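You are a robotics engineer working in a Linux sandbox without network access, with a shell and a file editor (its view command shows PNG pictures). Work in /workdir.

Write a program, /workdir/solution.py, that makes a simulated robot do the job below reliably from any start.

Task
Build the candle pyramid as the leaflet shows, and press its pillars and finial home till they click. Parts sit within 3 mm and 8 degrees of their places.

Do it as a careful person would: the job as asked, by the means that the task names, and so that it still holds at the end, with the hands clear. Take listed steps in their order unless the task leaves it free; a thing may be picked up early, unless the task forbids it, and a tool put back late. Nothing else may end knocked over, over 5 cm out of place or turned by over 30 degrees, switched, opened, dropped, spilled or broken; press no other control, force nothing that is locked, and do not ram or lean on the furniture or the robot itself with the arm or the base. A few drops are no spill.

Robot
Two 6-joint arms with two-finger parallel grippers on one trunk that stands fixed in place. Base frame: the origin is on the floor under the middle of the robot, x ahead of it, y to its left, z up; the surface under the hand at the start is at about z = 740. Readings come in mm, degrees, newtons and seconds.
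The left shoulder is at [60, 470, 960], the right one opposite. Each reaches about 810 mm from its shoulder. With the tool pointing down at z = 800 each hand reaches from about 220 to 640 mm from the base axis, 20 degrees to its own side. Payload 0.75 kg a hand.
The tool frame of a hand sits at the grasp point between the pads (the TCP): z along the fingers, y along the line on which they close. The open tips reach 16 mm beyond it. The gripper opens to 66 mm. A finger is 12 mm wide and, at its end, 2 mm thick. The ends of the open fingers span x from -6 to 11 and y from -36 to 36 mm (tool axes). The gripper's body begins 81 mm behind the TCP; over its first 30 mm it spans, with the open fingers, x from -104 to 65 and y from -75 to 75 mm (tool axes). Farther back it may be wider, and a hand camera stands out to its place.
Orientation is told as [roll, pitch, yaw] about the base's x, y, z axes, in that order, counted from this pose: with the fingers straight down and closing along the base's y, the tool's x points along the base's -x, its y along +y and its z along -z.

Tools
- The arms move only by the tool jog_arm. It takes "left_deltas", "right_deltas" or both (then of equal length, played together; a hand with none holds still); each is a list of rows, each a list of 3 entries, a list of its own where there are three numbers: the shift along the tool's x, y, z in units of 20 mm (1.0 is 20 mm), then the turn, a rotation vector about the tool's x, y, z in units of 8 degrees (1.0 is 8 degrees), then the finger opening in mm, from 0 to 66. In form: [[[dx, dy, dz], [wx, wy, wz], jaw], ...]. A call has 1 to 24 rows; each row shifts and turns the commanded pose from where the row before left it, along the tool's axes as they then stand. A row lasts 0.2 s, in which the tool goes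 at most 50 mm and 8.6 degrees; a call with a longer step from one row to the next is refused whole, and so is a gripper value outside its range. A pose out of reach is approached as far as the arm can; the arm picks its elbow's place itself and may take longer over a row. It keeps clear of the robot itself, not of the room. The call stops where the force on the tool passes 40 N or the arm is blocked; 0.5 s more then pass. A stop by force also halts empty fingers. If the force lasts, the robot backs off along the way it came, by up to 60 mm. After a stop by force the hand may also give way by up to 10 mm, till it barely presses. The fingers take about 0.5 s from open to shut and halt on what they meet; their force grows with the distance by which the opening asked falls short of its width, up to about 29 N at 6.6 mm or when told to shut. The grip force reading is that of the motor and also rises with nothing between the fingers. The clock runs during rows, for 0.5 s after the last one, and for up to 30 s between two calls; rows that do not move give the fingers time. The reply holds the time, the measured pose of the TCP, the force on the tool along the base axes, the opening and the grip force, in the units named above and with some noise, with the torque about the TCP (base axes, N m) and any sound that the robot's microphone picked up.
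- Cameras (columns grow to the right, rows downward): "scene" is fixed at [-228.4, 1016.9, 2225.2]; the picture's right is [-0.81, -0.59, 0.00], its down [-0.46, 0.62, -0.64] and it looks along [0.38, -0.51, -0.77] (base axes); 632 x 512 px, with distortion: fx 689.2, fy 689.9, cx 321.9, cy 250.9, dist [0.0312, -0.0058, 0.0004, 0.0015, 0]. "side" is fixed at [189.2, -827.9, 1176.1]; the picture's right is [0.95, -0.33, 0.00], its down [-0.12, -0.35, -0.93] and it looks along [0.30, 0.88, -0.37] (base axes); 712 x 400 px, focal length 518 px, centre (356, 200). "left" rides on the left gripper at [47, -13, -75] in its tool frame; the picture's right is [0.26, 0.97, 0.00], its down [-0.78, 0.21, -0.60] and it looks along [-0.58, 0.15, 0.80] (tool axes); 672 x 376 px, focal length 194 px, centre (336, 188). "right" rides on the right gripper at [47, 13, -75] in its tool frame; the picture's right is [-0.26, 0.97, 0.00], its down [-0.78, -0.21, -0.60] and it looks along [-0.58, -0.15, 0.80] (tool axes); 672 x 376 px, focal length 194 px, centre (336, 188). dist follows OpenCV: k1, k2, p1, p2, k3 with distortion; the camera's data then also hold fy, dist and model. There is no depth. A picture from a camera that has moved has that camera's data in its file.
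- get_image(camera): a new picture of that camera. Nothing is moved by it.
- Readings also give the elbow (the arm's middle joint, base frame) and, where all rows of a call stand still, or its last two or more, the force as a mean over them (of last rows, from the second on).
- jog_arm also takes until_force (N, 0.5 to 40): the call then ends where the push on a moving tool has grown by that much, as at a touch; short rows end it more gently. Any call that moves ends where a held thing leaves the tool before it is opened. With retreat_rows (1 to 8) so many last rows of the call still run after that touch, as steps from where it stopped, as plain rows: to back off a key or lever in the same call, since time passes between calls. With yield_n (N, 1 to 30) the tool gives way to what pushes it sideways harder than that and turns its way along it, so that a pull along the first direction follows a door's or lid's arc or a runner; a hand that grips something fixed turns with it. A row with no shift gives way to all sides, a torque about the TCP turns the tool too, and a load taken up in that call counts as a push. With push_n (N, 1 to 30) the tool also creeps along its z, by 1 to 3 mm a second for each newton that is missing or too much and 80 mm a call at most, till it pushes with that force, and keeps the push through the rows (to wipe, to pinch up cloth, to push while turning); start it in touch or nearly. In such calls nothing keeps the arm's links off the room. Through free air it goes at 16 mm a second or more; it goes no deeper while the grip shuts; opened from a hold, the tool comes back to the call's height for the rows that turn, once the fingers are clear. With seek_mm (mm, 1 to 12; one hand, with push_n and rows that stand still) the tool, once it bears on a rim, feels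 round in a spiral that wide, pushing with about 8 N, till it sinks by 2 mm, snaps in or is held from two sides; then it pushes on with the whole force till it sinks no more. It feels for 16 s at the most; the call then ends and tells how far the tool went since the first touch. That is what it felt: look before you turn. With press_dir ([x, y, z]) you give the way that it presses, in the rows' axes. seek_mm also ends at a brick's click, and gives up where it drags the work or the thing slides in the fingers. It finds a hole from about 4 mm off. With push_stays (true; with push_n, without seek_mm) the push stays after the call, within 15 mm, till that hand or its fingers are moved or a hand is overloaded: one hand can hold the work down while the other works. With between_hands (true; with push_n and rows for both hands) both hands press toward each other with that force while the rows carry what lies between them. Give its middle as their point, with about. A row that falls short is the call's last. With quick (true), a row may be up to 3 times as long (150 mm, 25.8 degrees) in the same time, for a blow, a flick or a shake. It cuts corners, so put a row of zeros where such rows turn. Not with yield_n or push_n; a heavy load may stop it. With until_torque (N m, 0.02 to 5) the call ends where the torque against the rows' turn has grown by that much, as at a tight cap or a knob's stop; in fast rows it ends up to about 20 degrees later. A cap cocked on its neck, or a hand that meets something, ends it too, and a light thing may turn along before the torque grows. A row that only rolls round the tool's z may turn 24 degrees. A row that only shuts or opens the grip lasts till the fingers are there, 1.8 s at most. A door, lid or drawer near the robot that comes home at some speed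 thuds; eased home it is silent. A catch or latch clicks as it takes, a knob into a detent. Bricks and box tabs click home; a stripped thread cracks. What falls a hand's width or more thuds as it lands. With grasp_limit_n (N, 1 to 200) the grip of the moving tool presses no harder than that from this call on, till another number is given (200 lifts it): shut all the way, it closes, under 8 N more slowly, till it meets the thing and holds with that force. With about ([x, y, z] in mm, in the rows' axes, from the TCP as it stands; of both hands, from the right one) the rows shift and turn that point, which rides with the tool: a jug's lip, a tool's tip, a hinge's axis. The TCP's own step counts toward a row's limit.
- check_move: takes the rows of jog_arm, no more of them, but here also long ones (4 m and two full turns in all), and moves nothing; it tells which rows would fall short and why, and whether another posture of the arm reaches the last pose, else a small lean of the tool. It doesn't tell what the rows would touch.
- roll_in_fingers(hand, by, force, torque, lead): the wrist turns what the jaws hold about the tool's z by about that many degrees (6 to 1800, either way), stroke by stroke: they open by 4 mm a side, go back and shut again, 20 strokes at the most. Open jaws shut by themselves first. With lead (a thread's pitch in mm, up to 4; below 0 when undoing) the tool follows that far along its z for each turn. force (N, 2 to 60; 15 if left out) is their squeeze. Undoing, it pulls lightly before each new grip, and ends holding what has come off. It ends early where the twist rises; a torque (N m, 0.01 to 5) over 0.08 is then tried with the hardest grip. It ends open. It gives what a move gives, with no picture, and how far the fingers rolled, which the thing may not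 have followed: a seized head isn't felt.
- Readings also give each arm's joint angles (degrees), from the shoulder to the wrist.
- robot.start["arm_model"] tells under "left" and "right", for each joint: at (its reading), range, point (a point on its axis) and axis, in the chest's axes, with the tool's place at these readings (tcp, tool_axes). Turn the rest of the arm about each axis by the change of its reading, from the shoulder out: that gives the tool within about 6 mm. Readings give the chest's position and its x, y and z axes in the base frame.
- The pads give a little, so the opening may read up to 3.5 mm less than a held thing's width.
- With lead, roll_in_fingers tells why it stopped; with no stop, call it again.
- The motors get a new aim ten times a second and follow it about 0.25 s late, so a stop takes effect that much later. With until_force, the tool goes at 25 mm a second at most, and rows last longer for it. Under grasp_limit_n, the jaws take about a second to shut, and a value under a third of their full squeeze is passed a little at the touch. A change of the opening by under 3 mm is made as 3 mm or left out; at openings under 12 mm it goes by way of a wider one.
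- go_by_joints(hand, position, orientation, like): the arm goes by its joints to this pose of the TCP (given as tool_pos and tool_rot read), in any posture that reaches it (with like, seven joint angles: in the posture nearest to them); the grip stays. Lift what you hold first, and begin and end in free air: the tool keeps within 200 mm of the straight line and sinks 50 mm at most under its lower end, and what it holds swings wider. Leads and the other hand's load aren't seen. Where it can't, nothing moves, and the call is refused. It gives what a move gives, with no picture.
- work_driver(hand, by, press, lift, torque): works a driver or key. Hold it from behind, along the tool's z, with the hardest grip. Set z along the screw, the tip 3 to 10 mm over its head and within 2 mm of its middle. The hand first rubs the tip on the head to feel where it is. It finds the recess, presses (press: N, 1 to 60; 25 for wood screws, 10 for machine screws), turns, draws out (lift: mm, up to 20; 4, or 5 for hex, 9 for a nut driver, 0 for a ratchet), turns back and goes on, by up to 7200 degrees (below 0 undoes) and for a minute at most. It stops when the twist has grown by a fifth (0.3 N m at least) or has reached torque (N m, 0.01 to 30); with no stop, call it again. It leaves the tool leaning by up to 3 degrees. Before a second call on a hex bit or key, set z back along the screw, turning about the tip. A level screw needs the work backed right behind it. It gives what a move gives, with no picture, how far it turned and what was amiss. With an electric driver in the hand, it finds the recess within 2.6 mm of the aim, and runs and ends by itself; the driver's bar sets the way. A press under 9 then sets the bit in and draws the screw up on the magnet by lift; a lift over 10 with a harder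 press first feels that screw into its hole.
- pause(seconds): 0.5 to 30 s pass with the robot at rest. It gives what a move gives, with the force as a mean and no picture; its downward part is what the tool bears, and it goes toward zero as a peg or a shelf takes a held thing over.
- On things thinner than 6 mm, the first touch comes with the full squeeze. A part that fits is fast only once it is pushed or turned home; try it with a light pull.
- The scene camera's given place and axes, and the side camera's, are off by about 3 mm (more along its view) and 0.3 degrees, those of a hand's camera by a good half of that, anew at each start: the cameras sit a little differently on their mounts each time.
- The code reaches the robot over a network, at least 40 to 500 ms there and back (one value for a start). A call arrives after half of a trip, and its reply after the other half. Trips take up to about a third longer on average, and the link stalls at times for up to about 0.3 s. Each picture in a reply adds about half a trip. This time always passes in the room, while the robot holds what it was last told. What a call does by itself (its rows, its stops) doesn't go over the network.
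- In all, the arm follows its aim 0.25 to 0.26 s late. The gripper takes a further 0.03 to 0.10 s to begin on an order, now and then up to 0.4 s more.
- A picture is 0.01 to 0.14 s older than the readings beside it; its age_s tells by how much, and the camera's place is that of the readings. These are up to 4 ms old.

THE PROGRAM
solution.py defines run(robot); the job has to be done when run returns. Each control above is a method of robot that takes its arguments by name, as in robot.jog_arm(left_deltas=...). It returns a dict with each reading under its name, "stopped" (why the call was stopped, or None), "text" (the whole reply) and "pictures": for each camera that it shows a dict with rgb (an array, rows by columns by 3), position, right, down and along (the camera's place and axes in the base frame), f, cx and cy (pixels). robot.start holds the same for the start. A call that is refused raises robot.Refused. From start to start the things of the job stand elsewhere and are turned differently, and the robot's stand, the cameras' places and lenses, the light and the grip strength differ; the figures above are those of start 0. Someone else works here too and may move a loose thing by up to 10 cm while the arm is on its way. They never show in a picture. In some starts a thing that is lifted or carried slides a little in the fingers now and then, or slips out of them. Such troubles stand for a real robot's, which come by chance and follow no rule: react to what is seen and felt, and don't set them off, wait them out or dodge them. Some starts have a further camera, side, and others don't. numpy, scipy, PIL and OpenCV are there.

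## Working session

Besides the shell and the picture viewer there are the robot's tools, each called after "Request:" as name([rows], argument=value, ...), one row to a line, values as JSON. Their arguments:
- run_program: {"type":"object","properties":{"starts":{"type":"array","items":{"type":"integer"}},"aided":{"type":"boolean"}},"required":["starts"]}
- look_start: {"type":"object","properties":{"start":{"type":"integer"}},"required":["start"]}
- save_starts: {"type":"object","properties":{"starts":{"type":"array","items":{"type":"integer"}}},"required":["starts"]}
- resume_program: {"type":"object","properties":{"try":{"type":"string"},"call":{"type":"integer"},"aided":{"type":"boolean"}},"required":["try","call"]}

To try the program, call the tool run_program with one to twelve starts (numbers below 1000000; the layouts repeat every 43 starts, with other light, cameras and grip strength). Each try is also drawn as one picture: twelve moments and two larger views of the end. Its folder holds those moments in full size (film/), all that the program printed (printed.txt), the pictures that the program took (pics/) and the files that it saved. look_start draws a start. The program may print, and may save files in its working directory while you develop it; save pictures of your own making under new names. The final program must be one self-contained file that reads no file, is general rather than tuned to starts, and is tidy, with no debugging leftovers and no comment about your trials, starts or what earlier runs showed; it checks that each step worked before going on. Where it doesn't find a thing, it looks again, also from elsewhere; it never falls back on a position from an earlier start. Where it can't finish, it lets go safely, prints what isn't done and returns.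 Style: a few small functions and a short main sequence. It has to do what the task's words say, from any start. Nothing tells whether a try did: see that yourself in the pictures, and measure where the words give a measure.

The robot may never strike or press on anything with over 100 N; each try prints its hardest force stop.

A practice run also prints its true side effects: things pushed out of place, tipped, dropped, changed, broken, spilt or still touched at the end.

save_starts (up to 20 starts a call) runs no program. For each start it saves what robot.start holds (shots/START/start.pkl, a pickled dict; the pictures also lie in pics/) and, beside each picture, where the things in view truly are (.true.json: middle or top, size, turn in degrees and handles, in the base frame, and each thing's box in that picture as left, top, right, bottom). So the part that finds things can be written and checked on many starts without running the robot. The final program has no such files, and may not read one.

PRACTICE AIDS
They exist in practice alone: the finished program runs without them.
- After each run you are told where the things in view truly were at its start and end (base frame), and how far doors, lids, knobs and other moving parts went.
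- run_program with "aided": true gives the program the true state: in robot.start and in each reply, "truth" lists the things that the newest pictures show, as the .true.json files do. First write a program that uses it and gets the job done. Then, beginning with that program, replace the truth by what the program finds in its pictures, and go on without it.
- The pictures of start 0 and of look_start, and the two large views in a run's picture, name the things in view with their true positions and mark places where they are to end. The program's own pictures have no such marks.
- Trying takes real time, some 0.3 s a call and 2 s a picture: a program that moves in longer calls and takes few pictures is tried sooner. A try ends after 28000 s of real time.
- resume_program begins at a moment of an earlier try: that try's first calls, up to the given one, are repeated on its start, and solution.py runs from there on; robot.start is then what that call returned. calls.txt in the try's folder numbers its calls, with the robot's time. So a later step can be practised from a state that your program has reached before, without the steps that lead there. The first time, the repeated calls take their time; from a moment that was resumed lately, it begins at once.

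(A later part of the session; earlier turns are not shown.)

```bash
cd /workdir; cat src/p8_shop.py
```

```text
# ---------------------------------------------------------------- the workshop

LOOSE_KINDS = ["base", "turntable", "hub"] + ["vane"] * 6 + ["fir", "toadstool", "snowman", "finial"]
ON_STANDS = {
    "right board": [("candle", shift(*at)) for at in CANDLE_STANDS] + [("pillar", shift(*at)) for at in PILLAR_STANDS]
    + [("spindle", shift(*SPINDLE_STAND))],
    "left board": [("yoke", shift(0, 0, 8))],
}
SURVEY = [(370, 155, 945, -15, -10), (330, 165, 945, -30, 0), (500, 240, 945, -100, -35),
          (550, 430, 950, -105, -20), (385, 570, 945, -90, 25), (315, 550, 945, -65, 50)]
PARKED = (300, 500, 990, -20, 10)
LEAFLET_FOOT = 5.0
FLAT = (10, 10, 0.05, 0.02, 0.02, 3)
ROUGHLY = (2.5, 2.5, 1, 3, 3, 3)
NUDGE = (5, 5, 2, 8, 8, 8)
SLIP = (4, 0.4, 6, 3, 12, 3)
RATTLE = (1, 1, 1, 4, 3, 3)
SPIN = (0.3, 0.3, 0.1, 0.5, 0.5, 3)
SEEN, FAINT, BORNE_OUT, WELL_BORNE_OUT = 18, 0.19, 0.27, 0.42


def own_side(arm, x, y, z, heading, tilt):
    """The tool pose that is given for the left arm, mirrored for the right one."""
    sign = 1 if arm.side == "left" else -1
    return tool_pose(x, sign * y, z, sign * heading, tilt)


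def laid_flat(T):
    return shift(*T[:2, 3], TABLE_Z) @ turn("z", bearing(T[:3, 0]))


def pooled(scores, bodies):
    """How many edge points of these bodies a view should show, and the share that it bears out."""
    counts, shares = np.array([scores.get(body, (0, 0.0)) for body in bodies]).T
    return counts.sum(), counts @ shares / max(counts.sum(), 1)


@contextlib.contextmanager
def turned_by(body, angle):
    before = body.local
    body.local = before @ turn("z", angle)
    try:
        yield
    finally:
        body.local = before


class Workshop:
    """The two arms, and what is known of the things on the table."""

    def __init__(self, robot):
        self.belief = Belief()
        self.arms = [Arm(robot, side, self.belief) for side in ("right", "left")]
        self.things, self.missing, self.outline = [], [], None

    @property
    def bodies(self):
        """The things whose places are known."""
        return [body for body in self.things if not any(link in self.missing for link in body.lineage())]

    def all(self, kind):
        return [body for body in self.things if body.kind == kind]

    def one(self, kind):
        return self.all(kind)[0]

    def other(self, arm):
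        return self.arms[1 - self.arms.index(arm)]

    def around(self, arm):
        """All that an arm's camera may see."""
        return self.bodies + arm.fingers + self.other(arm).fingers + [self.other(arm).palm]

    def obstacles(self, *without):
        """All known things but these, and what sits on them."""
        return Obstacles([body for body in self.bodies if not any(link in without for link in body.lineage())])

    def in_the_way(self, arm):
        """All that a hand and its load have to keep clear of."""
        return Obstacles([body for body in self.around(arm) if body.parent is not arm.tool])

    def settle(self, body, parent, T, sigma, frame=None):
        """Take a thing to be at this pose, on this parent."""
        self.belief.attach(body, parent, T, sigma, frame)
        if body in self.missing:
            self.missing.remove(body)
        if body not in self.things:
            self.things.append(body)
        return body

    def lose(self, body):
        body.local, body.parent, body.seat = body.T, None, None
        if body not in self.missing:
            self.missing.append(body)

    def travel(self, arm, T, opening=None, wanted=None):
        """Move a hand to a pose round the known things. The other one makes way first, unless it holds what is wanted."""
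        other = self.other(arm)
        if abs(other.tool.T[1, 3]) < 420 and not (wanted and other.held is wanted):
            self.go(other, own_side(other, *PARKED))
        if opening is not None:
            arm.opening = opening
        self.go(arm, T)

    def go(self, arm, T):
        goal = arm.joints_for(T)
        path = Way(arm, goal, self.in_the_way(arm)).path()
        if path is None:
            raise Trouble("no free way")
        arm.follow(path)

    def fit(self, view, wanted):
        """Correct the belief by a view of these bodies; returns how well it shows each of them."""
        bodies = self.around(view.arm)
        refine(self.belief, view, view.arm.camera, bodies, wanted)
        return matches(view, bodies, wanted)

    def look(self, arm):
        """Take a picture and correct the belief by the things that are where they were thought to be."""
        view = arm.view(arm.picture(), arm.q)
        wanted = [body for body in self.bodies if body.kind != "leaflet"
                  and np.linalg.norm(body.middle - view.T[:3, 3]) < 300 + body.shape.radius] + arm.fingers
        saved = self.belief.save()
        view.scores = self.fit(view, wanted)
        doubted = [body for body, (count, share) in view.scores.items() if count >= SEEN and share < FAINT + 0.03]
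        if doubted:
            self.belief.restore(saved)
            self.fit(view, [body for body in wanted if body not in doubted])
            view.scores = matches(view, self.around(arm), wanted)
        dev_look(self, arm, view, doubted)  #dev
        return view

    def family(self, body):
        """A body and all that it carries."""
        return [body] + [other for other in self.bodies if body in other.lineage()[1:]]

    def confirm(self, view, body, sigma, frame=None):
        """Whether a view doesn't speak against a body, if need be after letting it have moved within these spreads."""
        count, share = pooled(view.scores, self.family(body))
        if count < SEEN or share > WELL_BORNE_OUT:
            return True
        return (self.try_moved(view, body, np.eye(4), sigma, frame) or share > (FAINT if body.parent else BORNE_OUT)
                or self.stands_out(view, body))

    def stands_out(self, view, body):
        """Whether a view shows a seated part by its colour, as it may where a shadow hides its edges."""
        others = [other for other in self.bodies if other is not body]
        return body.kind not in SUPPORTS and body.seat is not None and colour_share(body, self.placed([view]), others) > 0.7

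    def try_moved(self, view, body, change, sigma, frame=None):
        """Take a body to have moved by about this change, if the view then fits clearly better."""
        family = self.family(body)
        saved, before = self.belief.save(), pooled(view.scores, family)[1]
        start = body.local = body.local @ change
        self.belief.loosen(body, sigma, frame)
        count, share = pooled(self.fit(view, family), family)
        toppled = not body.parent and angle_between(start[2, :3], body.local[2, :3]) > 18
        better = share > max(before + 0.04, 0.31) + 4 / (count + 1) and not toppled
        log("moved?", body.kind, count, round(before, 2), "->", round(share, 2), "YES" * int(better), step_between(saved[1][self.belief.nodes.index(body)]["local"], body.local))  #dev
        if better:
            view.scores = matches(view, self.around(view.arm), list({*view.scores, *family} & {*self.around(view.arm)}))
        else:
            self.belief.restore(saved)
            view.T = view.arm.camera.T
        return better

    def follow_spin(self, view, body):
        """Find out whether a round body has spun; by whole steps of its pattern only if what it carries is missed."""
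        family, period = self.family(body), PERIODS[body.kind]

        def try_turns(yaws, enough):
            def shown(yaw):
                with turned_by(body, yaw):
                    scores = matches(view, self.around(view.arm), family, 2.0)
                return sum(count * (min(share, enough) - 0.3) for count, share in scores.values())
            if yaw := max(yaws, key=shown):
                self.try_moved(view, body, turn("z", yaw), SPIN)
        count, share = pooled(view.scores, family)
        if count >= SEEN and share < 0.55:
            try_turns(range(-period // 2, period // 2, 5), 1)
        missed = [part for part in family[1:] if pooled(view.scores, [part])[0] > 3 * SEEN and view.scores[part][1] < FAINT]
        if pooled(view.scores, family)[1] > BORNE_OUT and not all(self.confirm(view, part, RATTLE) for part in missed):
            try_turns(range(0, 360, period), 0.35)

    def track(self, view, body):
        """Whether a view bears out a body, after allowing for it and what carries it to have shifted or turned."""
        for arm in self.arms:
            if arm.held is body:
                return self.confirm(view, body, SLIP if arm is view.arm else np.maximum(SLIP, 4), arm.tool.T @ arm.grip.pads)
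        root = body.lineage()[-1]
        steady = root.kind not in SUPPORTS or self.confirm(view, root, np.multiply(FLAT, 0.7))
        for link in body.lineage():
            if link.kind in ("turntable", "hub") or self.family(link) == self.all("base"):
                self.follow_spin(view, link)
        if body.kind in SUPPORTS or pooled(view.scores, self.family(body))[0] < SEEN:
            return steady
        return self.confirm(view, body, np.multiply(NUDGE, 0.5 if body.parent else 1), shift(*body.middle))

    def turn_round(self, view, body):
        """Whether a view shows a loose thing to lie the other way round; if so, it is taken to lie that way."""
        if body.parent or body.kind not in TWINS:
            return False
        others, views = [other for other in self.bodies if other is not body], self.placed([view])
        same, score = best_fit(body.kind, [body.T], views, others)
        found, score = better_twin(same, score, views, others, 0.25)
        if found is same or score < GOOD_FIT:
            return False
        self.settle(body, None, found.T, ROUGHLY, shift(*found.middle))
        return True

    def look_at(self, point, distance, arms=None):
        """Views of a point from several sides, each as soon as it is taken; by default by a near and free hand."""
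        for arm in arms or [min(self.arms, key=lambda arm: np.linalg.norm(arm.stand.T[:3, 3] - point) + 300 * bool(arm.held))]:
            for swing, tilt in ((-45, 5), (0, -15), (45, 5)):
                T = tool_pose(0, 0, 0, bearing(point - arm.stand.T[:3, 3]) + swing, tilt)
                stops = [shift(*point - T[:3, :3] @ [-0.7 * way, 0, 0.7 * way] + UP * rise) @ T
                         for way, rise in ((distance, 0), (distance, 50), (1.5 * distance, 0), (distance, 110))]
                obstacles = self.obstacles(arm.held)
                stop = next((T for T in stops if strain(arm.joints_for(T)) < 3 and hand_clearance(arm, T, obstacles) > 20), None)
                if stop is not None:
                    with contextlib.suppress(Trouble):
                        self.travel(arm, stop, None if arm.held else 66)
                        yield self.look(arm)

    def look_across(self, arm, point):
        """The other hand's view of a point near a hand, from across that hand's line of sight; None if there is none."""
        other, obstacles = self.other(arm), self.in_the_way(self.other(arm))
        sight, stops, costs = bearing(point - arm.camera.T[:3, 3]), [], []
        for heading, slope, distance, swing, tilt in itertools.product(
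                range(0, 360, 15), (25, 35, 45), (170, 210, 260), (-40, -20, 0, 20, 40), (0, 20, 40)):
            eye = point - distance * tool_pose(0, 0, 0, heading, 90 - slope)[:3, 2]
            stops.append(tool_pose(*eye, heading + swing, tilt) @ shift(*-other.camera.local[:3, 3]))
            costs.append(distance / 60 + abs(swing) / 40 + 5 * math.cos(math.radians(heading - sight)) ** 2)

        def hindrance(k):
            line = np.linspace(point, apply(stops[k], other.camera.local[:3, 3]), 60)[7:]
            free = all(body.shape.gaps(apply(inverse(body.T), line), 3).min() > 2
                       for body in self.around(other) if body not in [arm.held] + other.fingers)
            free &= hand_shape(66).gaps(apply(inverse(stops[k]), line[np.linalg.norm(line - line[-1], axis=1) > 30])).min() > 6
            return 0.0 if free and hand_clearance(other, stops[k] @ shift(-15, 0, 15), obstacles) > 20 \
                and hand_clearance(other, stops[k], obstacles) > 20 else np.inf
        cost, k = cheapest(costs + strain(other.joints_for(np.array(stops))), hindrance, 1)
        log("  across", round(cost, 1), k is not None and (round(bearing(point - apply(stops[k], other.camera.local[:3, 3])) - sight), stops[k][:3, 3].round()))  #dev
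        if cost > 9:
            return None
        if np.linalg.norm(other.tool.T[:3, 3] - stops[k][:3, 3]) > 10:
            other.opening = 66
            self.go(other, stops[k])
        return self.look(other)

    def look_again(self, body):
        """Look from several sides where a thing last was; if it isn't clearly there, search the table round there."""
        x, y = np.clip(body.middle[:2], (280, -520), (620, 520))
        root, views = body.lineage()[-1], []
        for view in self.look_at(np.array([x, y, TABLE_Z if body in self.missing else body.middle[2]]), 200):
            views.append(view)
            count, share = view.scores.get(body, (0, 0))
            if count >= SEEN and (body.parent or body.kind in SUPPORTS or share > 0.5) and self.track(view, body):
                return
        if views and (not body.parent or any(pooled(view.scores, [body])[0] >= SEEN for view in views)):
            self.lose(body if any(pooled(view.scores, self.family(root))[1] > 0.2 for view in views) else root)
            self.search(views, (x - 200, x + 200, y - 200, y + 200))

    def find_missing(self):
        """Search all over the table for the missing things; returns whether none is left missing."""
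        for distance in (200, 140):
            if self.missing:
                spots = [(x, y, TABLE_Z) for y in (-400, -150, 150, 400) for x in (350, 560)]
                self.search([view for spot in spots for view in self.look_at(np.array(spot), distance)])
        return not self.missing

    def survey(self, offset):
        """Look over the table with both hands, calibrate the arms and find the things."""
        self.things = [Body(kind, np.eye(4)) for kind in LOOSE_KINDS]
        self.missing = list(self.things)
        right, left = self.arms
        left.follow([left.joints_for(own_side(left, 330, 260, 1000, -30, 0))])
        views = []
        for arm in self.arms:
            shots = []
            for stop in SURVEY:
                arm.follow([arm.joints_for(own_side(arm, *np.add(stop, offset)))])
                shots.append((arm.picture(), arm.q))
            arm.gain = table_gain([picture for picture, _ in shots])
            views += [arm.view(*shot) for shot in shots]
        for arm in self.arms:
            self.find_board(arm, [view for view in views if view.arm is arm])
        self.outline = Sweep(self.placed(views), self.bodies, (100, 900, -900, 900), 1).table_outline()
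        self.link_arms(*([view for view in views if view.arm is arm] for arm in self.arms))
        for view in views[::-1]:
            self.refit(view, self.family(self.one(self.other(view.arm).side + " board")))
        self.find_leaflet(self.placed(views))
        self.find_standing_vanes(views)
        self.search(views)

    def refit(self, view, wanted):
        """Correct the belief by an earlier view."""
        now = view.arm.q
        view.arm.assume(view.q)
        scores = self.fit(view, wanted)
        view.arm.assume(now)
        return scores

    @staticmethod
    def placed(views):
        return [view.arm.place(view) for view in views]

    def find_board(self, arm, views):
        """Find the board on an arm's side, and calibrate the arm on it."""
        kind = arm.side + " board"
        area = (200, 780, 0, 640) if arm.side == "left" else (200, 780, -660, 0)
        board = Body(kind, np.eye(4))
        for body in [board] + [Body(part, at, board) for part, at in ON_STANDS[kind]]:
            self.settle(body, body.parent, body.T, (0.4, 0.4, 0.1, 0.7, 0.7, 0.5))
        saved = self.belief.save()
        for T in Sweep(views, [], area, 3).guesses(kind, 4):
            self.belief.restore(saved)
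            self.settle(board, None, T, np.multiply(FLAT, (2, 2, 1, 1, 1, 1.7)))
            scores = [pooled(self.refit(view, self.family(board) + arm.fingers), self.family(board)) for view in views]
            log(kind, [round(share, 2) for _, share in scores])  #dev
            if np.median([share for _, share in scores]) > 0.33:
                return
        self.belief.restore(saved)
        raise Trouble(f"the {kind} isn't in sight")

    def link_arms(self, right_views, left_views):
        """Find the base with each arm, and bring the two arms into line by it."""
        base, board, others = self.one("base"), self.one("right board"), self.bodies
        self.search(left_views, (200, 800, -300, 340), ["base"])
        if base in self.missing:
            return
        for view in left_views[::-1]:
            self.refit(view, [base])
        x, y, _ = base.middle
        sweep = Sweep(self.placed(right_views), others, (x - 170, x + 170, y - 170, y + 170))
        sweep.allowed = np.linalg.norm(sweep.xy - (x, y), axis=-1) < 55
        if found := sweep.locate(base, right_views, others):
            on_board = apply(inverse(board.T), found.middle)
            log("link", found.middle - base.middle)  #dev
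            for k in (0, 1):
                row = self.belief.sensitivity(base, base.middle) - self.belief.sensitivity(board, base.middle)
                self.belief.measure(row[k], (apply(board.T, on_board) - base.middle)[k], 3)
        for view in right_views[::-1]:
            self.refit(view, [base])

    def find_leaflet(self, views):
        guess = Sweep(views, self.bodies, (520, 920, -350, 400)).guesses("leaflet", 1)[0]
        guesses = [shift(x, 0, LEAFLET_FOOT) @ laid_flat(guess) @ turn("z", share * bearing(guess[:3, 0]))
                   for x in (0, -15, -30) for share in (0, -1)]
        self.things.append(best_fit("leaflet", guesses, views, self.bodies)[0])

    def find_standing_vanes(self, views):
        board = self.one("left board")
        for vane, stand in zip(self.all("vane"), VANE_STANDS):
            found, score = best_fit("vane", [board.T @ stand], views, self.bodies)
            log("stand", round(score, 2), step_between(np.eye(4), inverse(board.T @ stand) @ found.T))  #dev
            if score > GOOD_FIT and np.abs(step_between(board.T @ stand, found.T)).max() < 8:
                self.settle(vane, board, board.T @ stand, (1, 0.5, 1.2, 2, 2, 2))

    def on_table(self, xy, margin):
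        """Whether places lie on the table, in front of the leaflet."""
        free = depth_inside(self.outline, xy) > margin
        for leaflet in self.all("leaflet"):
            x, y = np.moveaxis((xy - leaflet.T[:2, 3]) @ leaflet.T[:2, :2], -1, 0)
            free &= (x < -margin) | (np.abs(y) > 215 + margin)
        return free

    def search(self, views, area=SEARCH_AREA, kinds=None):
        """Look for the missing things in these views."""
        sweep = Sweep(self.placed(views), self.bodies, area)
        for body in [body for body in self.missing if kinds is None or body.kind in kinds]:
            sweep.allowed = self.on_table(sweep.xy, 80 if body.kind == "base" else 0)
            found = sweep.locate(body, views, self.bodies)
            log("found", body.kind, found and found.middle.round(), found and found.T[2, :3].round(2))  #dev
            if found and body.kind in SUPPORTS:
                flipped = found.T[:3, 0] @ body.T[:3, 0] < 0
                self.settle(body, None, laid_flat(found.T) @ turn("z", 180 * flipped), FLAT)
            elif found:
                self.settle(body, None, found.T, ROUGHLY, shift(*found.middle))
```

```bash
cd /workdir; cat src/p5_arm.py; cat devsol.py; cat build.py
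```

```text
# ---------------------------------------------------------------- arms

SHOULDERS = {"left": (60, 470, 960), "right": (60, -470, 960)}
JOINT_LOW = np.array([-120, -95, 20, -168, 16, -168])
JOINT_HIGH = np.array([120, 68, 168, 168, 120, 168])
JOINT_SLACK = np.array([5, 1.5, 6, 8, 8, 8])
JOINT_AXES = (2, 1, 1, 0, 1, 0)
UPPER_ARM, FOREARM, HAND = (60, 0, 300), 300, 199.7
STIFFNESS = np.array([43, 265, 227, 78, 37, 10.4])
ARM_MODEL_ERROR = (0.25, 0.25, 0.25, 0.07, 0.07, 0.07)
EMPTY = 0.5


class Trouble(Exception):
    """A step that didn't work out, with the thing that may be elsewhere than it was thought to be."""

    def __init__(self, text, suspect=None):
        super().__init__(text)
        self.suspect = suspect


def joint_frames(q):
    """The frames of the six joints and of the tool, seen from the shoulder."""
    links = (turn("z", q[0]), turn("y", q[1]), shift(*UPPER_ARM) @ turn("y", q[2] - 90),
             shift(FOREARM) @ turn("x", q[3]), turn("y", q[4]), turn("x", q[5]), shift(HAND) @ turn("y", 90))
    return list(itertools.accumulate(links, np.matmul))


def joint_jacobian(q):
    """The tool's step (mm and degrees) per degree of each joint."""
    *frames, tool = joint_frames(q)
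    axes = np.array([F[:3, k] for F, k in zip(frames, JOINT_AXES)])
    levers = tool[:3, 3] - np.array(frames)[:, :3, 3]
    return np.c_[np.radians(np.cross(axes, levers)), axes].T


def joint_solution(T):
    """Joints for tool poses seen from the shoulder, with the wrist bent down (out of reach: a straight arm)."""
    x, y, z = np.moveaxis(T[..., :3, 3] - HAND * T[..., :3, 2], -1, 0)
    upper, offset = math.hypot(*UPPER_ARM), math.atan2(UPPER_ARM[0], UPPER_ARM[2])
    waist, reach = np.arctan2(y, x), np.sqrt(x * x + y * y + z * z)
    lift = np.arccos(np.clip((upper ** 2 + reach ** 2 - FOREARM ** 2) / (2 * upper * reach), -1, 1))
    elbow = np.arccos(np.clip((reach ** 2 - upper ** 2 - FOREARM ** 2) / (2 * upper * FOREARM), -1, 1)) + offset
    shoulder = np.arctan2(np.hypot(x, y), z) - lift - offset
    slope = shoulder + elbow
    along = np.stack([np.cos(waist) * np.sin(slope), np.sin(waist) * np.sin(slope), np.cos(slope)], -1)
    across = np.stack([-np.sin(waist), np.cos(waist), 0 * waist], -1)
    M = np.stack([along, across, np.cross(along, across)], -2) @ T[..., :3, :3]
    wrist = [np.arctan2(M[..., 1, 2], -M[..., 2, 2]), np.arccos(np.clip(M[..., 0, 2], -1, 1)),
             np.arctan2(M[..., 0, 1], -M[..., 0, 0])]
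    return np.degrees(np.stack([waist, shoulder, elbow, *wrist], -1))


def friction_band(q):
    """Middle and half width of the band by which the motors' aim leads the joints (degrees)."""
    _, _, elbow, wrist, pitch, _, tool = joint_frames(q)
    levers = np.array([elbow[:3, 3], wrist[:3, 3] - elbow[:3, 3], 80 * tool[:3, 2]])
    loads = np.cross(UP, levers) / 100
    shoulder_load, elbow_load = np.array([[1, 0.8, 0.3], [0, 0.8, 0.3]]) @ loads @ elbow[:3, 1]
    middle = [0, -0.27 * shoulder_load, -0.15 * elbow_load, -0.6 * loads[2] @ wrist[:3, 0], 0, 0]
    return np.array(middle), np.array([0.11, 0.19 * max(shoulder_load, 1.5), 0.41, 0.08, 0.17, 0.04])


def rows_between(poses, opening):
    """The rows of jog_arm that lead through these tool poses."""
    steps = [step_between(np.eye(4), inverse(A) @ B) for A, B in zip(poses, poses[1:])]
    return [[(s[:3] / 20).tolist(), (s[3:] / 8).tolist(), float(opening)] for s in steps]


class Linkage(Node):
    """The six joints, whose unknowns are the offsets of their readings."""

    def __init__(self, parent):
        super().__init__(np.eye(4), parent)
        self.q, self.offsets = np.zeros(6), np.zeros(6)

    def spread(self):
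        return self.parent.spread() @ joint_jacobian(self.q + self.offsets)

    def correct(self, step):
        self.offsets = self.offsets + step
        self.local = joint_frames(self.q + self.offsets)[-1]


class Arm:
    """An arm with its gripper and camera. Joint values are readings; poses are estimates of the true ones."""

    def __init__(self, robot, side, belief):
        self.robot, self.side, self.belief = robot, side, belief
        self.stand = belief.reset(Node(shift(*SHOULDERS[side])), (5, 5, 5, 0.4, 0.4, 0.4))
        self.linkage = belief.reset(Linkage(self.stand), (0.7, 0.5, 0.5, 3, 3, 3))
        self.tool = belief.reset(Node(np.eye(4), self.linkage), ARM_MODEL_ERROR)
        self.mounts = [inverse(self.read_pose(robot.start)) @ camera_pose(robot.start["pictures"][side])]
        self.camera = belief.reset(Node(self.mounts[0], self.tool), (1.3, 1.3, 1.3, 0.2, 0.2, 0.2))
        self.fingers = [Body(kind, np.eye(4), self.tool) for kind in ("finger", "other finger")]
        self.palm = Body("palm", np.eye(4), self.tool)
        self.read(robot.start)
        self.opening, self.gain, self.trim = 66.0, 1.0, np.zeros((2, 6))
        self.work = self.held = self.grip = None
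        self.setbacks, self.failures = 0, []
        self.aim, self.astray = self.q + friction_band(self.q)[0], False

    @property
    def q(self):
        return self.linkage.q

    @property
    def empty(self):
        """Whether the shut fingers hold nothing."""
        return self.width < EMPTY

    def read_pose(self, reply):
        spin = Rotation.from_euler("xyz", reply[self.side + "_tool_rot"], degrees=True).as_matrix()
        return pose(reply[self.side + "_tool_pos"], spin * [-1, 1, -1])

    def read(self, reply):
        self.width, self.force = reply[self.side + "_width"], np.array(reply[self.side + "_contact_force"])
        for finger, sign in zip(self.fingers, (1, -1)):
            finger.local = shift(0, sign * self.width / 2)
        self.reading = self.read_pose(reply)
        self.take_pose(self.reading)

    def take_pose(self, T):
        self.assume(joint_solution(inverse(shift(*SHOULDERS[self.side])) @ T))

    def assume(self, q):
        self.belief.fade(self.tool, math.exp(-(np.linalg.norm(q - self.q) + 1) / 25), ARM_MODEL_ERROR)
        self.linkage.q = q
        self.linkage.correct(np.zeros(6))

    def pose_at(self, q):
        return self.stand.T @ joint_frames(q + self.linkage.offsets)[-1] @ self.tool.local

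    def joints_for(self, T):
        return joint_solution(inverse(self.stand.T) @ T @ inverse(self.tool.local)) - self.linkage.offsets

    def lead(self, q, heading):
        """By how much the aim has to lead joints that move in these directions (-1 to 1)."""
        middle, half = friction_band(q)
        return middle + self.trim[0] + heading * (half + self.trim[1])

    def follow(self, path, speed=230.0, free=True):
        """Go through joint waypoints at about this speed (mm/s). Moves in free air improve the friction model."""
        if (np.minimum(path[-1] - JOINT_LOW, JOINT_HIGH - path[-1]) < -JOINT_SLACK).any():
            raise Trouble("out of reach")
        aims, points = [self.aim], [self.q, *path]
            heading = np.clip((b - a) / 0.05, -1, 1)
            aims += [a + self.lead(a, heading), b + self.lead(b, heading)]
        self.jog(paced(aims, speed))
        error = points[-1] - self.q
        dev_follow(self, error, heading, free)  #dev
        if free and (self.astray or np.abs(error).max() > 1.5):
            self.aim, self.astray = self.aim - 0.7 * error, False
        elif free:
            self.trim += np.clip(error, -0.4, 0.4) * [0.2 + 0 * heading, 0.06 * heading]

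    def slide(self, T, speed=120.0, free=True):
        """Move the tool along a straight line."""
        step = step_between(self.tool.T, T)
        shares = np.linspace(0, 1, 2 + int(np.linalg.norm(step / (15, 15, 15, 6, 6, 6))))[1:]
        self.follow([self.joints_for(nudged(self.tool.T, share * step)) for share in shares], speed, free)

    def push_down(self, forces, give):
        """Push straight down at the fingertips, ever harder, till there is a click or the tool sinks by too much."""
        start, drift = self.tool.T, np.zeros(6)
        for force in forces:
            sunk = start[2, 3] - self.tool.T[2, 3]
            if self.work.clicked or sunk > give:
                break
            q = self.joints_for(shift(0, 0, -sunk) @ start)
            drift += 0.6 * (q - self.q)
            levers = np.degrees(lever(12 * start[:3, 2]) @ joint_jacobian(q + self.linkage.offsets))[2] / 1000
            bend = np.degrees(-force * levers / STIFFNESS)
            aims = paced([self.aim, q + drift + bend + self.lead(q, np.tanh(3 * bend))], 70)
            self.jog(aims + aims[-1:] * 2)
            log("  push", force, "bend", bend, "force", self.force, "moved", step_between(start, self.tool.T), "dq", self.q - q, self.width)  #dev
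        self.follow([self.q], 90, free=False)

    def jog(self, aims):
        """Send the motors through these aims, one row each."""
        for k in range(0, len(aims), 24):
            poses = [joint_frames(q)[-1] for q in [self.aim, *aims[k:k + 24]]]
            try:
                reply = self.robot.jog_arm(**{self.side + "_deltas": rows_between(poses, self.opening)})
            except self.robot.Refused as refusal:
                raise Trouble(str(refusal)) from refusal
            self.aim = aims[k:k + 24][-1]
            if self.work and re.search("heard:.*(snap|click)", reply["text"]):
                self.work.clicked = True
            self.read(reply)
            if reply["stopped"] or "out of reach" in reply["text"]:
                middle, half = friction_band(self.q)
                self.aim, self.astray = self.q + np.clip(0, middle - half, middle + half), True
                raise Trouble(reply["stopped"] or "out of reach")

    def set_opening(self, opening):
        self.opening = opening
        self.jog([self.aim] * 2)

    def picture(self):
        picture = self.robot.get_image(camera=self.side)["pictures"][self.side]
        self.mounts.append(inverse(self.reading) @ camera_pose(picture))
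        mount = nudged(self.mounts[0], np.mean([step_between(self.mounts[0], M) for M in self.mounts], 0))
        self.take_pose(camera_pose(picture) @ inverse(mount))
        return picture

    def view(self, picture, q):
        """The view of a picture that was taken at these joints."""
        view = View(picture, self.gain)
        view.arm, view.q = self, q
        return self.place(view)

    def place(self, view):
        """Give a view the pose that is now believed for it, with the fingers and what they hold."""
        now = self.tool.T
        then = self.pose_at(view.q) @ inverse(now)
        view.T = then @ self.camera.T
        view.hand = [Body(body.kind, then @ body.T) for body in self.fingers + [self.held] if body]
        return view


def paced(points, speed, swing=7.8):
    """Joint values, one per row, along straight joint paths through the points, with a soft start and end."""
    dense = np.vstack([points[0]] + [np.linspace(a, b, 2 + int(np.abs(b - a).max() / 6))[1:]
                                     for a, b in zip(points, points[1:])])
    poses = [joint_frames(q)[-1] for q in dense]
    steps = np.array([step_between(A, B) for A, B in zip(poses, poses[1:])])
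    effort = np.max([np.linalg.norm(steps[:, :3], axis=1) / (0.2 * speed), np.linalg.norm(steps[:, 3:], axis=1) / swing,
                     np.abs(np.diff(dense, axis=0)).max(1) / 12], 0)
    ends = np.r_[0, np.cumsum(effort + 1e-6)]
    count = math.ceil(ends[-1] + 1)
    shares = np.r_[0.5, np.ones(count - 2), 0.5]
    at = np.cumsum(shares) / shares.sum() * ends[-1]
    return list(np.array([np.interp(at, ends, column) for column in dense.T]).T)


import sys; sys.path.insert(0,'/workdir')
import lib
from lib import *
from rec import Rec
import traceback,time
_press=lib.press_home
def press(shop,part):
    part.presses=getattr(part,'presses',0)+1
    try: _press(shop,part)
    finally:
        if part.presses>=5: part.clicked=True
lib.G['press_home']=press
_build=lib.build
def build(shop):
    while (r:=_build(shop)) and r.split()[0] in ('fir','toadstool','snowman','candle','vane') and r.split()[0] not in DEV['skip']:
        log('GIVING UP',r);DEV['skip'].append(r.split()[0]);lib.clear_hands(shop)
        for b in list(shop.missing): shop.missing.remove(b);shop.things.remove(b)
    return r
lib.G['build']=build
_step=lib.dev_step
def step(shop,name):
    _step(shop,name)
    if time.time()-DEV['R'].t0>DEV['limit']: raise TimeoutError
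lib.G['dev_step']=step
def run(robot):
    R=DEV['R']=Rec(robot);start=int(os.getcwd().split('start')[-1])
    DEV['skip']=[];DEV['limit']=125*60
    try: lib.run(R)
    except Exception: R.pr(traceback.format_exc())
    print('ok',R.t)
"""joins src/ into one self-contained file"""
import os,re,json,sys,numpy as np
def src(n): return open('/workdir/src/'+n).read()
HEAD='''"""Builds the candle pyramid.

The two hand cameras compare what they see with solid models of the parts. One Kalman filter holds the poses of
all things and the errors of both arms, so every picture improves both. Grips and paths are planned on the
same models, and each step is checked by sight, by the fingers' opening, by how far a part sinks and by its click.
"""
import collections
import contextlib
import copy
import functools
import itertools
import math
import re

import cv2
import numpy as np
from scipy.spatial import cKDTree
from scipy.spatial.transform import Rotation

'''
def build(dev=False):
    names='TABLE, BOARD, WOOD, BLADE, WHITE, RED, GREEN, BRASS, HOLE, BLACK'.split(', ')
    C=json.load(open('/workdir/colours.json'))
    def num(x,d): return ('%.*f'%(d,x)).rstrip('0').rstrip('.').replace('-0','0') if abs(x)<0.5*10**-d else ('%.*f'%(d,x)).rstrip('0').rstrip('.')
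    def tup(v,d): return '('+', '.join(num(x,d) or '0' for x in v)+')'
    col='# Colour class, mean of colour_features and root of its inverse covariance.\nCOLOURS = [\n'+''.join('    (%s, %s, (%s)),\n'%(names[c],tup(m,3),', '.join(tup(r,2) for r in root)) for c,m,root in C)+']\n'
    RGB=np.array([(150,172,150),(85,45,25),(205,175,105),(205,195,150),(200,195,188),(160,30,25),(25,80,35),(170,120,30),(45,30,15),(22,22,20)],float)
    col+='LIGHTNESS = np.array([%s])\nPIXEL_OFFSET = 0.5\n'%', '.join('%.2f'%x for x in [*np.log(RGB.mean(1)),5])
    parts=[src('p1_geo.py'),src('p2_shapes.py'),src('p3_parts.txt').replace('~','').rstrip()+'\nSOLIDS["other finger"] = mirrored(SOLIDS["finger"])\nSHAPES = {kind: Shape(solids) for kind, solids in SOLIDS.items()}\n',src('p3z_nodes.py')]
    v=src('p4_view.py').replace('\n\n\ndef colour_features','\n'+col+'\n\ndef colour_features',1).replace('def table_gain','COLOUR_FIT = colour_table()\nLENIENT_FIT = lenient_table()\n\n\ndef table_gain',1)
    parts+=[v]+[src(n) for n in sorted(os.listdir('/workdir/src')) if n>'p5' and n.endswith('.py')]
    text=HEAD+'\n\n\n'.join(p.strip('\n') for p in parts)+'\n'
    if not dev: text=''.join(l for l in text.splitlines(True) if not l.rstrip().endswith('#dev'))
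    text=re.sub(r'\n{4,}','\n\n\n',text)
    return text
if __name__=='__main__':
    open(sys.argv[1],'w').write(build())
```

```bash
cd /workdir; grep -n "INSPECT\|Not done" runs/024_start442/out.txt | cut -c1-1200; W=200 /tmp/lf 024 442 745 792 "SITS\|moved\|found\|TROUBLE\|INSPECT\|look" | tail -70
```

```text
896:[792 1430 5680] INSPECT [('turntable', array([0.59, 0.62, 0.51, 0.53, 0.56, 0.6 ])), ('hub', array([0.49, 0.44, 0.48, 0.54, 0.46, 0.48])), ('vane', array([0.48, 0.69, 0.68, 0.62, 0.58, 0.45])), ('vane', array([0.61, 0.55, 0.55, 0.6 , 0.51, 0.51])), ('vane', array([0.38, 0.64, 0.7 , 0.64, 0.56, 0.45])), ('vane', array([0.62, 0.54, 0.63, 0.66, 0.68, 0.67])), ('vane', array([0.49, 0.45, 0.62, 0.69, 0.58, 0.51])), ('vane', array([0.6 , 0.5 , 0.48, 0.37, 0.69, 0.64])), ('fir', array([0.5 , 0.65, 0.54])), ('toadstool', array([0.58, 0.56, 0.36, 0.61])), ('snowman', array([0.21, 0.4 , 0.39])), ('finial', array([0.74, 0.49, 0.62, 0.51, 0.55, 0.65])), ('candle', array([0.01, 0.03])), ('candle', array([0.01, 0.03])), ('candle', array([0.1 , 0.05])), ('candle', array([0.  , 0.04])), ('pillar', array([0.32, 0.06, 0.1 , 0.3 ])), ('pillar', array([0.06, 0.25, 0.08, 0.1 ])), ('spindle', array([0.47, 0.51])), ('yoke', array([0.14, 0.03, 0.1 , 0.28, 0.12, 0.17]))]
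756 moved? finial 87.0 0.42 -> 0.41 [-0.33 -1.52 0.28 -5.78 1.41 0.79]
765 moved? finial 73.0 0.41 -> 0.41 [0.19 -0.2 -0.92 0.22 -0.52 -0.43]
769 moved? finial 71.0 0.39 -> 0.39 [0.02 -0.01 0.23 0.1 0.18 0.31]
778 SITS finial [0.01 -0.01 0.13 0.31]
792 INSPECT [('turntable', array([0.59, 0.62, 0.51, 0.53, 0.56, 0.6])), ('hub', array([0.49, 0.44, 0.48, 0.54, 0.46, 0.48])), ('vane', array([0.48, 0.69, 0.68, 0.62, 0.58, 0.45])), ('vane', array([0.6
792 SITS turntable [-0.15 -0.03 -0.79 0.32]
792 SITS hub [0.22 0.19 0.9 0.56]
792 SITS vane [0.28 0.01 0.33 1.79]
792 SITS vane [0.28 0.54 0.16 3.16]
792 SITS vane [0.69 0.02 -0.39 2.]
792 SITS vane [0.61 0.93 0.09 2.68]
792 SITS vane [0.36 0.19 0.2 3.53]
792 SITS vane [0.4 0.24 0.41 1.86]
792 SITS fir [0.39 0.14 0.23 0.35]
792 SITS toadstool [0.2 -0.11 -0.21 0.18]
792 SITS snowman [0.23 0.07 0.28 0.09]
792 SITS finial [-0.04 0.09 0.48 0.68]
792 SITS pillar [-0.43 -0.12 -0.06 1.74]
792 SITS spindle [-0.13 0.24 0.48 0.14]
792 SITS yoke [0.4 -0.14 -0.58 1.95]
```

```bash
cd /workdir; W=170 /tmp/lf 024 442 776 792 "zzzz" | head -5; grep -n "^\[78[0-9]\|^\[79" runs/024_start442/out.txt | cut -c1-260 | head -40; cat /tmp/lf; cat /tmp/sh.py
```

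```text
890:[781 1408 5617]    doubted ('candle', 21, 0.01) ('candle', 21, 0.1) ('pillar', 29, 0.06) ('yoke', 124, 0.14)
891:[783 1412 5628]    doubted ('pillar', 26, 0.06) ('yoke', 38, 0.03)
892:[785 1415 5639]    doubted ('candle', 20, 0.01) ('candle', 22, 0.05) ('yoke', 90, 0.1)
893:[788 1423 5658]    doubted ('candle', 19, 0.04) ('pillar', 44, 0.1)
894:[790 1426 5668]    doubted ('yoke', 78, 0.12)
895:[792 1430 5680]    doubted ('candle', 18, 0.03) ('pillar', 29, 0.1) ('yoke', 73, 0.17)
896:[792 1430 5680] INSPECT [('turntable', array([0.59, 0.62, 0.51, 0.53, 0.56, 0.6 ])), ('hub', array([0.49, 0.44, 0.48, 0.54, 0.46, 0.48])), ('vane', array([0.48, 0.69, 0.68, 0.62, 0.58, 0.45])), ('vane', array([0.61, 0.55, 0.55, 0.6 , 0.51, 0.51])), ('vane'
897:[792 1430 5680] SITS turntable [-0.15 -0.03 -0.79  0.32]
898:[792 1430 5680] SITS hub [0.22 0.19 0.9  0.56]
899:[792 1430 5680] SITS vane [0.28 0.01 0.33 1.79]
900:[792 1430 5680] SITS vane [0.28 0.54 0.16 3.16]
901:[792 1430 5680] SITS vane [ 0.69  0.02 -0.39  2.  ]
902:[792 1430 5680] SITS vane [0.61 0.93 0.09 2.68]
903:[792 1430 5680] SITS vane [0.36 0.19 0.2  3.53]
904:[792 1430 5680] SITS vane [0.4  0.24 0.41 1.86]
905:[792 1430 5680] SITS fir [0.39 0.14 0.23 0.35]
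906:[792 1430 5680] SITS toadstool [ 0.2  -0.11 -0.21  0.18]
907:[792 1430 5680] SITS snowman [0.23 0.07 0.28 0.09]
908:[792 1430 5680] SITS finial [-0.04  0.09  0.48  0.68]
909:[792 1430 5680] SITS pillar [-0.43 -0.12 -0.06  1.74]
910:[792 1430 5680] SITS spindle [-0.13  0.24  0.48  0.14]
911:[792 1430 5680] SITS yoke [ 0.4  -0.14 -0.58  1.95]
#!/bin/bash
# lf run start from to include-pattern
W=${W:-170} /tmp/lg $1 $2 $3 $4 zzzz | grep "$5"
import sys;sys.path.insert(0,'/workdir')
from vt import *
from rec import records
import pickle,time,lib
def each_look(run,want=None):
    pic=None
    for r in records(run):
        if r['name']=='get_image': pic=list(r['reply']['pictures'].values())[0]
        if r['name']=='note' and r['what']=='look' and (want is None or r['n'] in want):
            v=View(pic,r['gain']);v.T=r['T'];v.note=r;v.bodies=[Body(k,T) for k,T,_,_ in r['bodies']];v.sc=[s for _,_,s,_ in r['bodies']];v.n=r['n']
            yield v
        if want and r.get('n',0)>max(want): return
def looks(run,want=None): return {v.n:v for v in each_look(run,want)}
def draw(v,k=2,box=None,gamma=.7,label=''):
    want=[i for i,s in enumerate(v.sc) if s is not None and 'finger' not in v.bodies[i].kind];E=Edges(v,v.bodies,want)
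    tr=soft_match(*E.evidence(v),np.zeros(len(E.uv)),.8)[1]
    im=overlay(v,E,k,box,np.clip(tr*1.5,0,1),gamma);cv2.putText(im,label,(5,20),0,.7,(0,255,255),2);return im
def show(items,k=1.6,box=(40,376,100,572),n=2,name='a'):
    got={run:looks(run,{c for r,c in items if r==run}) for run in {r for r,_ in items}}
    cv2.imwrite(f'/workdir/v/{name}.png',grid([draw(got[run][c],k,box,label=f'{run.split("start")[1]} {c}') for run,c in items if c in got[run]],n))
if __name__=='__main__':
    run=sys.argv[1];show([(f'{run}_start{s}',c) for s,c in eval(sys.argv[2])],*eval(sys.argv[3]) if len(sys.argv)>3 else ())
```

View /workdir/runs/024_start442/film.png

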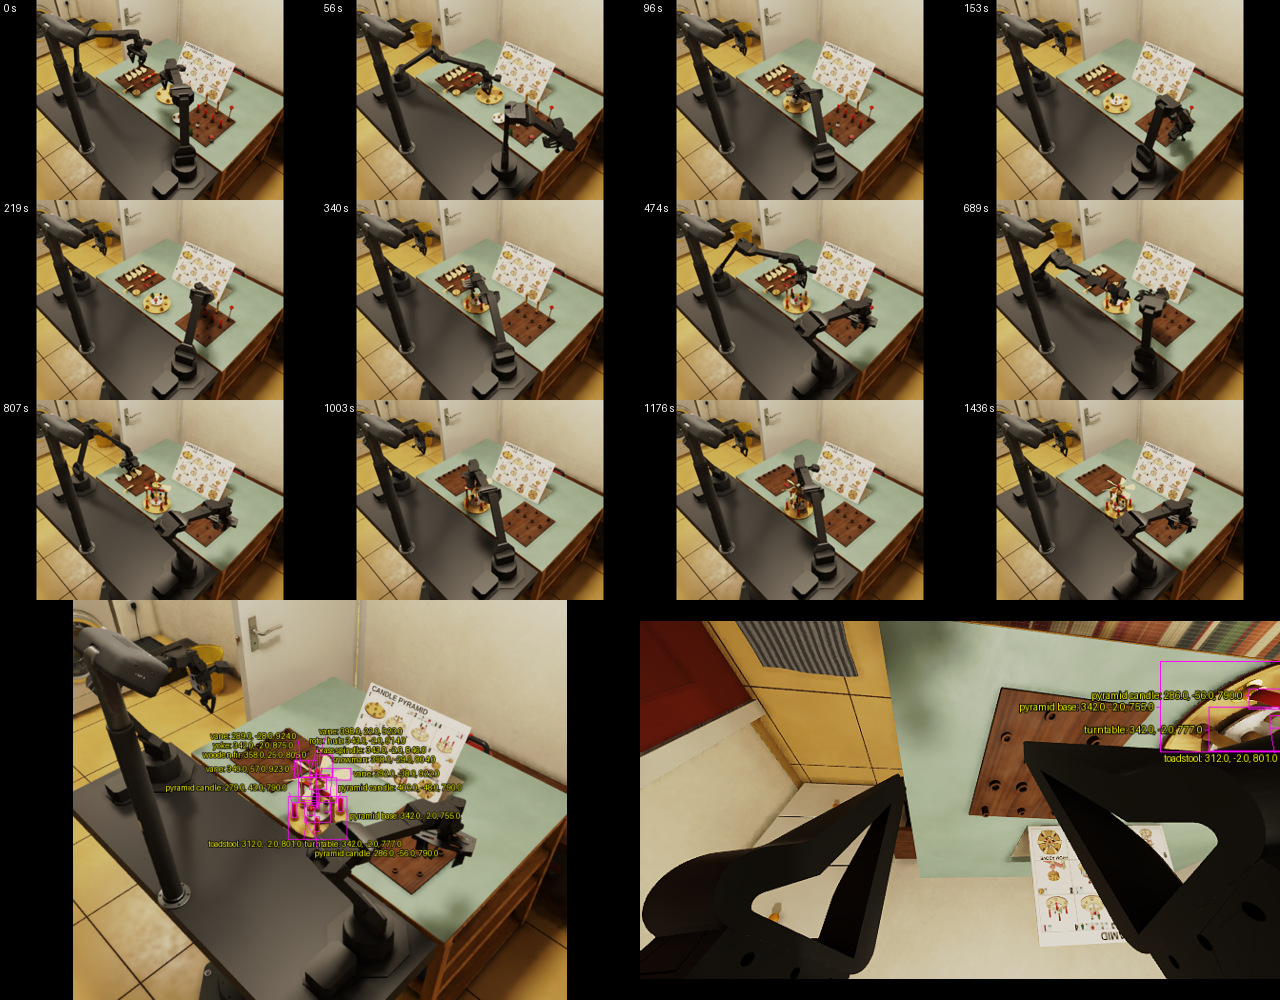

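```bash
cd /workdir; grep -n "doubted.*\(yoke\|pillar\|candle\)\|moved? base\|TROUBLE\|slide\|slid\|rotor" runs/024_start442/out.txt | cut -c1-200 | head -90
```

```text
28:[32 59 193]   slide left [-132.99   -3.62    0.01   -0.     -0.     41.63] [-59.  41.  85.  15.  42. -53.]
29:[33 62 206]   slid [ 1.5   4.72 -0.65  0.55  0.37  0.77] [ 4.1 -5.5 -4.9]
54:[62 113 384]    doubted ('candle', 19, 0.15)
193:[202 332 1198] moved? base 513.0 0.41 -> 0.42  [ 0.11 -0.2   0.01  0.   -0.    0.33]
196:[204 336 1213] moved? base 605.0 0.39 -> 0.4  [ 0.05 -0.13  0.01  0.   -0.    0.1 ]
199:[206 340 1229] moved? base 602.0 0.4 -> 0.42  [-0.09  0.15  0.    0.   -0.   -0.05]
462:[468 778 2967] moved? base 829.0 0.36 -> 0.41 YES [-0.13  0.11  0.   -0.   -0.    0.5 ]
559:[555 928 3606] TROUBLE vane 6 the hands can't meet
582:[572 963 3724]   rotor 60.0 3.29633434471772
585:[577 976 3770] moved? base 1244.0 0.42 -> 0.43  [ 0.12  0.09 -0.    0.   -0.    0.  ]
592:[585 991 3890]   rotor 60.0 4.036630128241287
597:[593 1014 4039] TROUBLE vane 6 stopped in row 12 (right hand): the held thing left the tool; the commanded pose is now the measured one
601:[596 1019 4066]   rotor 60.0 5.464722722075016
602:[598 1021 4080]    doubted ('hub', 227, 0.02) ('vane', 336, 0.01) ('vane', 92, 0.03) ('vane', 109, 0.0) ('vane', 182, 0.05) ('vane', 232, 0.04) ('pillar', 44, 0.02) ('yoke', 124, 0.01)
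604:[598 1021 4080] moved? base 1255.0 0.02 -> 0.04  [-8.53  1.01 -0.01 -0.   -0.    3.52]
607:[598 1021 4082] TROUBLE vane 6 it isn't where it was
610:[599 1026 4098]   rotor 60.0 6.602039454778782
611:[602 1033 4131]    doubted ('base', 267, 0.05) ('hub', 161, 0.03) ('vane', 231, 0.02) ('vane', 117, 0.05) ('vane', 62, 0.01) ('vane', 122, 0.04) ('vane', 264, 0.02) ('candle', 24, 0.0) ('yoke', 16
613:[602 1033 4132] moved? base 1298.0 0.03 -> 0.05  [ 5.46  0.71  0.   -0.    0.    0.6 ]
616:[602 1033 4132] TROUBLE vane 6 it isn't where it was
617:[606 1044 4171]    doubted ('vane', 90, 0.14) ('vane', 86, 0.15) ('vane', 92, 0.09) ('yoke', 99, 0.05)
618:[606 1044 4171] moved? base 1128.0 0.11 -> 0.13  [-10.11  -5.23  -0.01  -0.    -0.     4.35]
621:[608 1049 4193]    doubted ('hub', 47, 0.17) ('vane', 79, 0.05) ('vane', 91, 0.15) ('vane', 87, 0.03) ('vane', 71, 0.06) ('vane', 66, 0.06) ('pillar', 38, 0.08) ('yoke', 39, 0.04)
622:[608 1049 4193] moved? base 1027.0 0.08 -> 0.11  [-8.75 -5.51 -0.01 -0.   -0.    4.94]
659:[643 1120 4471] moved? base 1178.0 0.08 -> 0.37 YES [-1.28  2.   -0.   -0.01 -0.   13.96]
664:[644 1125 4495] TROUBLE vane 6 something is in the way
665:[648 1134 4539]    doubted ('vane', 76, 0.07) ('pillar', 37, 0.12) ('yoke', 29, 0.14)
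666:[648 1134 4539] moved? base 1055.0 0.36 -> 0.38  [ 0.08 -0.77 -0.   -0.01 -0.01  1.77]
671:[651 1143 4570]    doubted ('yoke', 46, 0.03)
673:[651 1143 4570] moved? base 1253.0 0.37 -> 0.37  [ 0.05 -0.16  0.   -0.   -0.   -0.09]
676:[653 1148 4583]    doubted ('yoke', 38, 0.03)
678:[653 1148 4584] moved? base 1323.0 0.35 -> 0.36  [-0.09 -0.06  0.   -0.   -0.    0.02]
681:[655 1152 4599]    doubted ('yoke', 38, 0.02)
683:[655 1152 4600] moved? base 1302.0 0.33 -> 0.34  [ 0.06 -0.24  0.   -0.   -0.    0.  ]
690:[660 1161 4631]    doubted ('yoke', 39, 0.04)
693:[660 1161 4632] moved? base 1373.0 0.35 -> 0.36  [ 0.01 -0.28  0.   -0.   -0.   -0.27]
697:[662 1167 4652]    doubted ('yoke', 64, 0.03)
699:[662 1167 4653] moved? base 1328.0 0.4 -> 0.4  [ 0.02 -0.1   0.   -0.   -0.   -0.02]
701:[664 1172 4670]    doubted ('fir', 18, 0.02) ('yoke', 73, 0.05)
704:[664 1172 4671] moved? base 1373.0 0.39 -> 0.4  [-0.03 -0.14  0.   -0.   -0.   -0.02]
711:[670 1181 4703]    doubted ('yoke', 66, 0.04)
714:[670 1181 4703] moved? base 1404.0 0.41 -> 0.41  [-0.01 -0.11  0.   -0.   -0.   -0.01]
717:[672 1186 4726]    doubted ('yoke', 77, 0.02)
720:[672 1186 4727] moved? base 1363.0 0.4 -> 0.41  [ 0.01 -0.1   0.   -0.   -0.   -0.14]
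722:[674 1193 4750]    doubted ('fir', 25, 0.04) ('candle', 23, 0.09) ('pillar', 54, 0.15) ('spindle', 23, 0.19) ('yoke', 97, 0.12)
725:[676 1195 4758]    doubted ('yoke', 55, 0.05)
728:[676 1195 4759] moved? base 1382.0 0.37 -> 0.37  [ 0.05 -0.13  0.   -0.   -0.   -0.02]
733:[679 1201 4781]    doubted ('yoke', 48, 0.03)
736:[679 1201 4782] moved? base 1365.0 0.37 -> 0.37  [ 0.05 -0.15  0.   -0.   -0.   -0.  ]
740:[681 1206 4809]    doubted ('yoke', 59, 0.05)
742:[681 1206 4810] moved? base 1327.0 0.38 -> 0.38  [-0.06  0.07  0.   -0.   -0.   -0.12]
745:[683 1211 4831]    doubted ('fir', 34, 0.06) ('pillar', 45, 0.21) ('yoke', 108, 0.1)
748:[685 1214 4842]    doubted ('yoke', 52, 0.06)
751:[685 1214 4843] moved? base 1321.0 0.33 -> 0.34  [-0.02  0.03  0.   -0.   -0.   -0.01]
757:[689 1222 4878]    doubted ('yoke', 50, 0.02)
760:[689 1222 4879] moved? base 1369.0 0.33 -> 0.33  [ 0.03 -0.08  0.   -0.   -0.   -0.18]
764:[691 1228 4908]    doubted ('yoke', 49, 0.03)
767:[691 1228 4909] moved? base 1328.0 0.33 -> 0.34  [-0.08 -0.01  0.   -0.   -0.   -0.12]
770:[692 1228 4926]    doubted ('fir', 33, 0.06) ('pillar', 45, 0.13) ('yoke', 112, 0.11)
773:[694 1234 4937]    doubted ('yoke', 48, 0.04)
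776:[694 1234 4938] moved? base 1381.0 0.34 -> 0.34  [ 0.01 -0.09  0.   -0.   -0.   -0.07]
783:[699 1244 4984]    doubted ('yoke', 53, 0.01)
786:[699 1244 4985] moved? base 1425.0 0.38 -> 0.38  [-0.02 -0.13  0.   -0.    0.   -0.  ]
790:[701 1250 5026]    doubted ('vane', 114, 0.15) ('candle', 21, 0.03) ('yoke', 64, 0.04)
793:[701 1250 5027] moved? base 1378.0 0.3 -> 0.38 YES [-0.11 -0.05  0.01  0.   -0.    0.42]
795:[702 1250 5045]    doubted ('pillar', 42, 0.16) ('yoke', 125, 0.09)
798:[704 1257 5056]    doubted ('yoke', 49, 0.03)
801:[704 1257 5057] moved? base 1348.0 0.33 -> 0.33  [ 0.07  0.02  0.   -0.   -0.    0.01]
809:[710 1267 5099]    doubted ('yoke', 45, 0.02)
812:[710 1267 5101] moved? base 1371.0 0.33 -> 0.33  [ 0.12 -0.08  0.   -0.   -0.   -0.16]
816:[712 1274 5146]    doubted ('candle', 24, 0.03) ('yoke', 61, 0.03)
819:[712 1274 5146] moved? base 1357.0 0.39 -> 0.39  [ 0.04 -0.08  0.01 -0.   -0.   -0.  ]
821:[714 1280 5168]    doubted ('candle', 22, 0.09) ('pillar', 60, 0.12) ('yoke', 102, 0.1)
824:[716 1283 5179]    doubted ('yoke', 41, 0.04)
827:[716 1283 5180] moved? base 1360.0 0.37 -> 0.37  [-0.02 -0.02  0.   -0.   -0.   -0.05]
834:[724 1298 5258]    doubted ('yoke', 58, 0.03)
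835:[724 1298 5258] moved? base 1433.0 0.38 -> 0.38  [-0.04 -0.08  0.   -0.    0.    0.02]
873:[767 1381 5516]    doubted ('base', 174, 0.17) ('fir', 20, 0.09) ('yoke', 64, 0.04)
876:[769 1384 5529]    doubted ('base', 198, 0.18) ('fir', 23, 0.06) ('candle', 22, 0.0) ('yoke', 78, 0.06)
880:[771 1387 5541]    doubted ('base', 198, 0.19) ('fir', 22, 0.06) ('candle', 24, 0.0) ('yoke', 78, 0.04)
887:[778 1398 5595]    doubted ('base', 195, 0.2) ('fir', 20, 0.1) ('candle', 20, 0.0) ('yoke', 85, 0.06)
890:[781 1408 5617]    doubted ('candle', 21, 0.01) ('candle', 21, 0.1) ('pillar', 29, 0.06) ('yoke', 124, 0.14)
891:[783 1412 5628]    doubted ('pillar', 26, 0.06) ('yoke', 38, 0.03)
892:[785 1415 5639]    doubted ('candle', 20, 0.01) ('candle', 22, 0.05) ('yoke', 90, 0.1)
893:[788 1423 5658]    doubted ('candle', 19, 0.04) ('pillar', 44, 0.1)
894:[790 1426 5668]    doubted ('yoke', 78, 0.12)
895:[792 1430 5680]    doubted ('candle', 18, 0.03) ('pillar', 29, 0.1) ('yoke', 73, 0.17)
```

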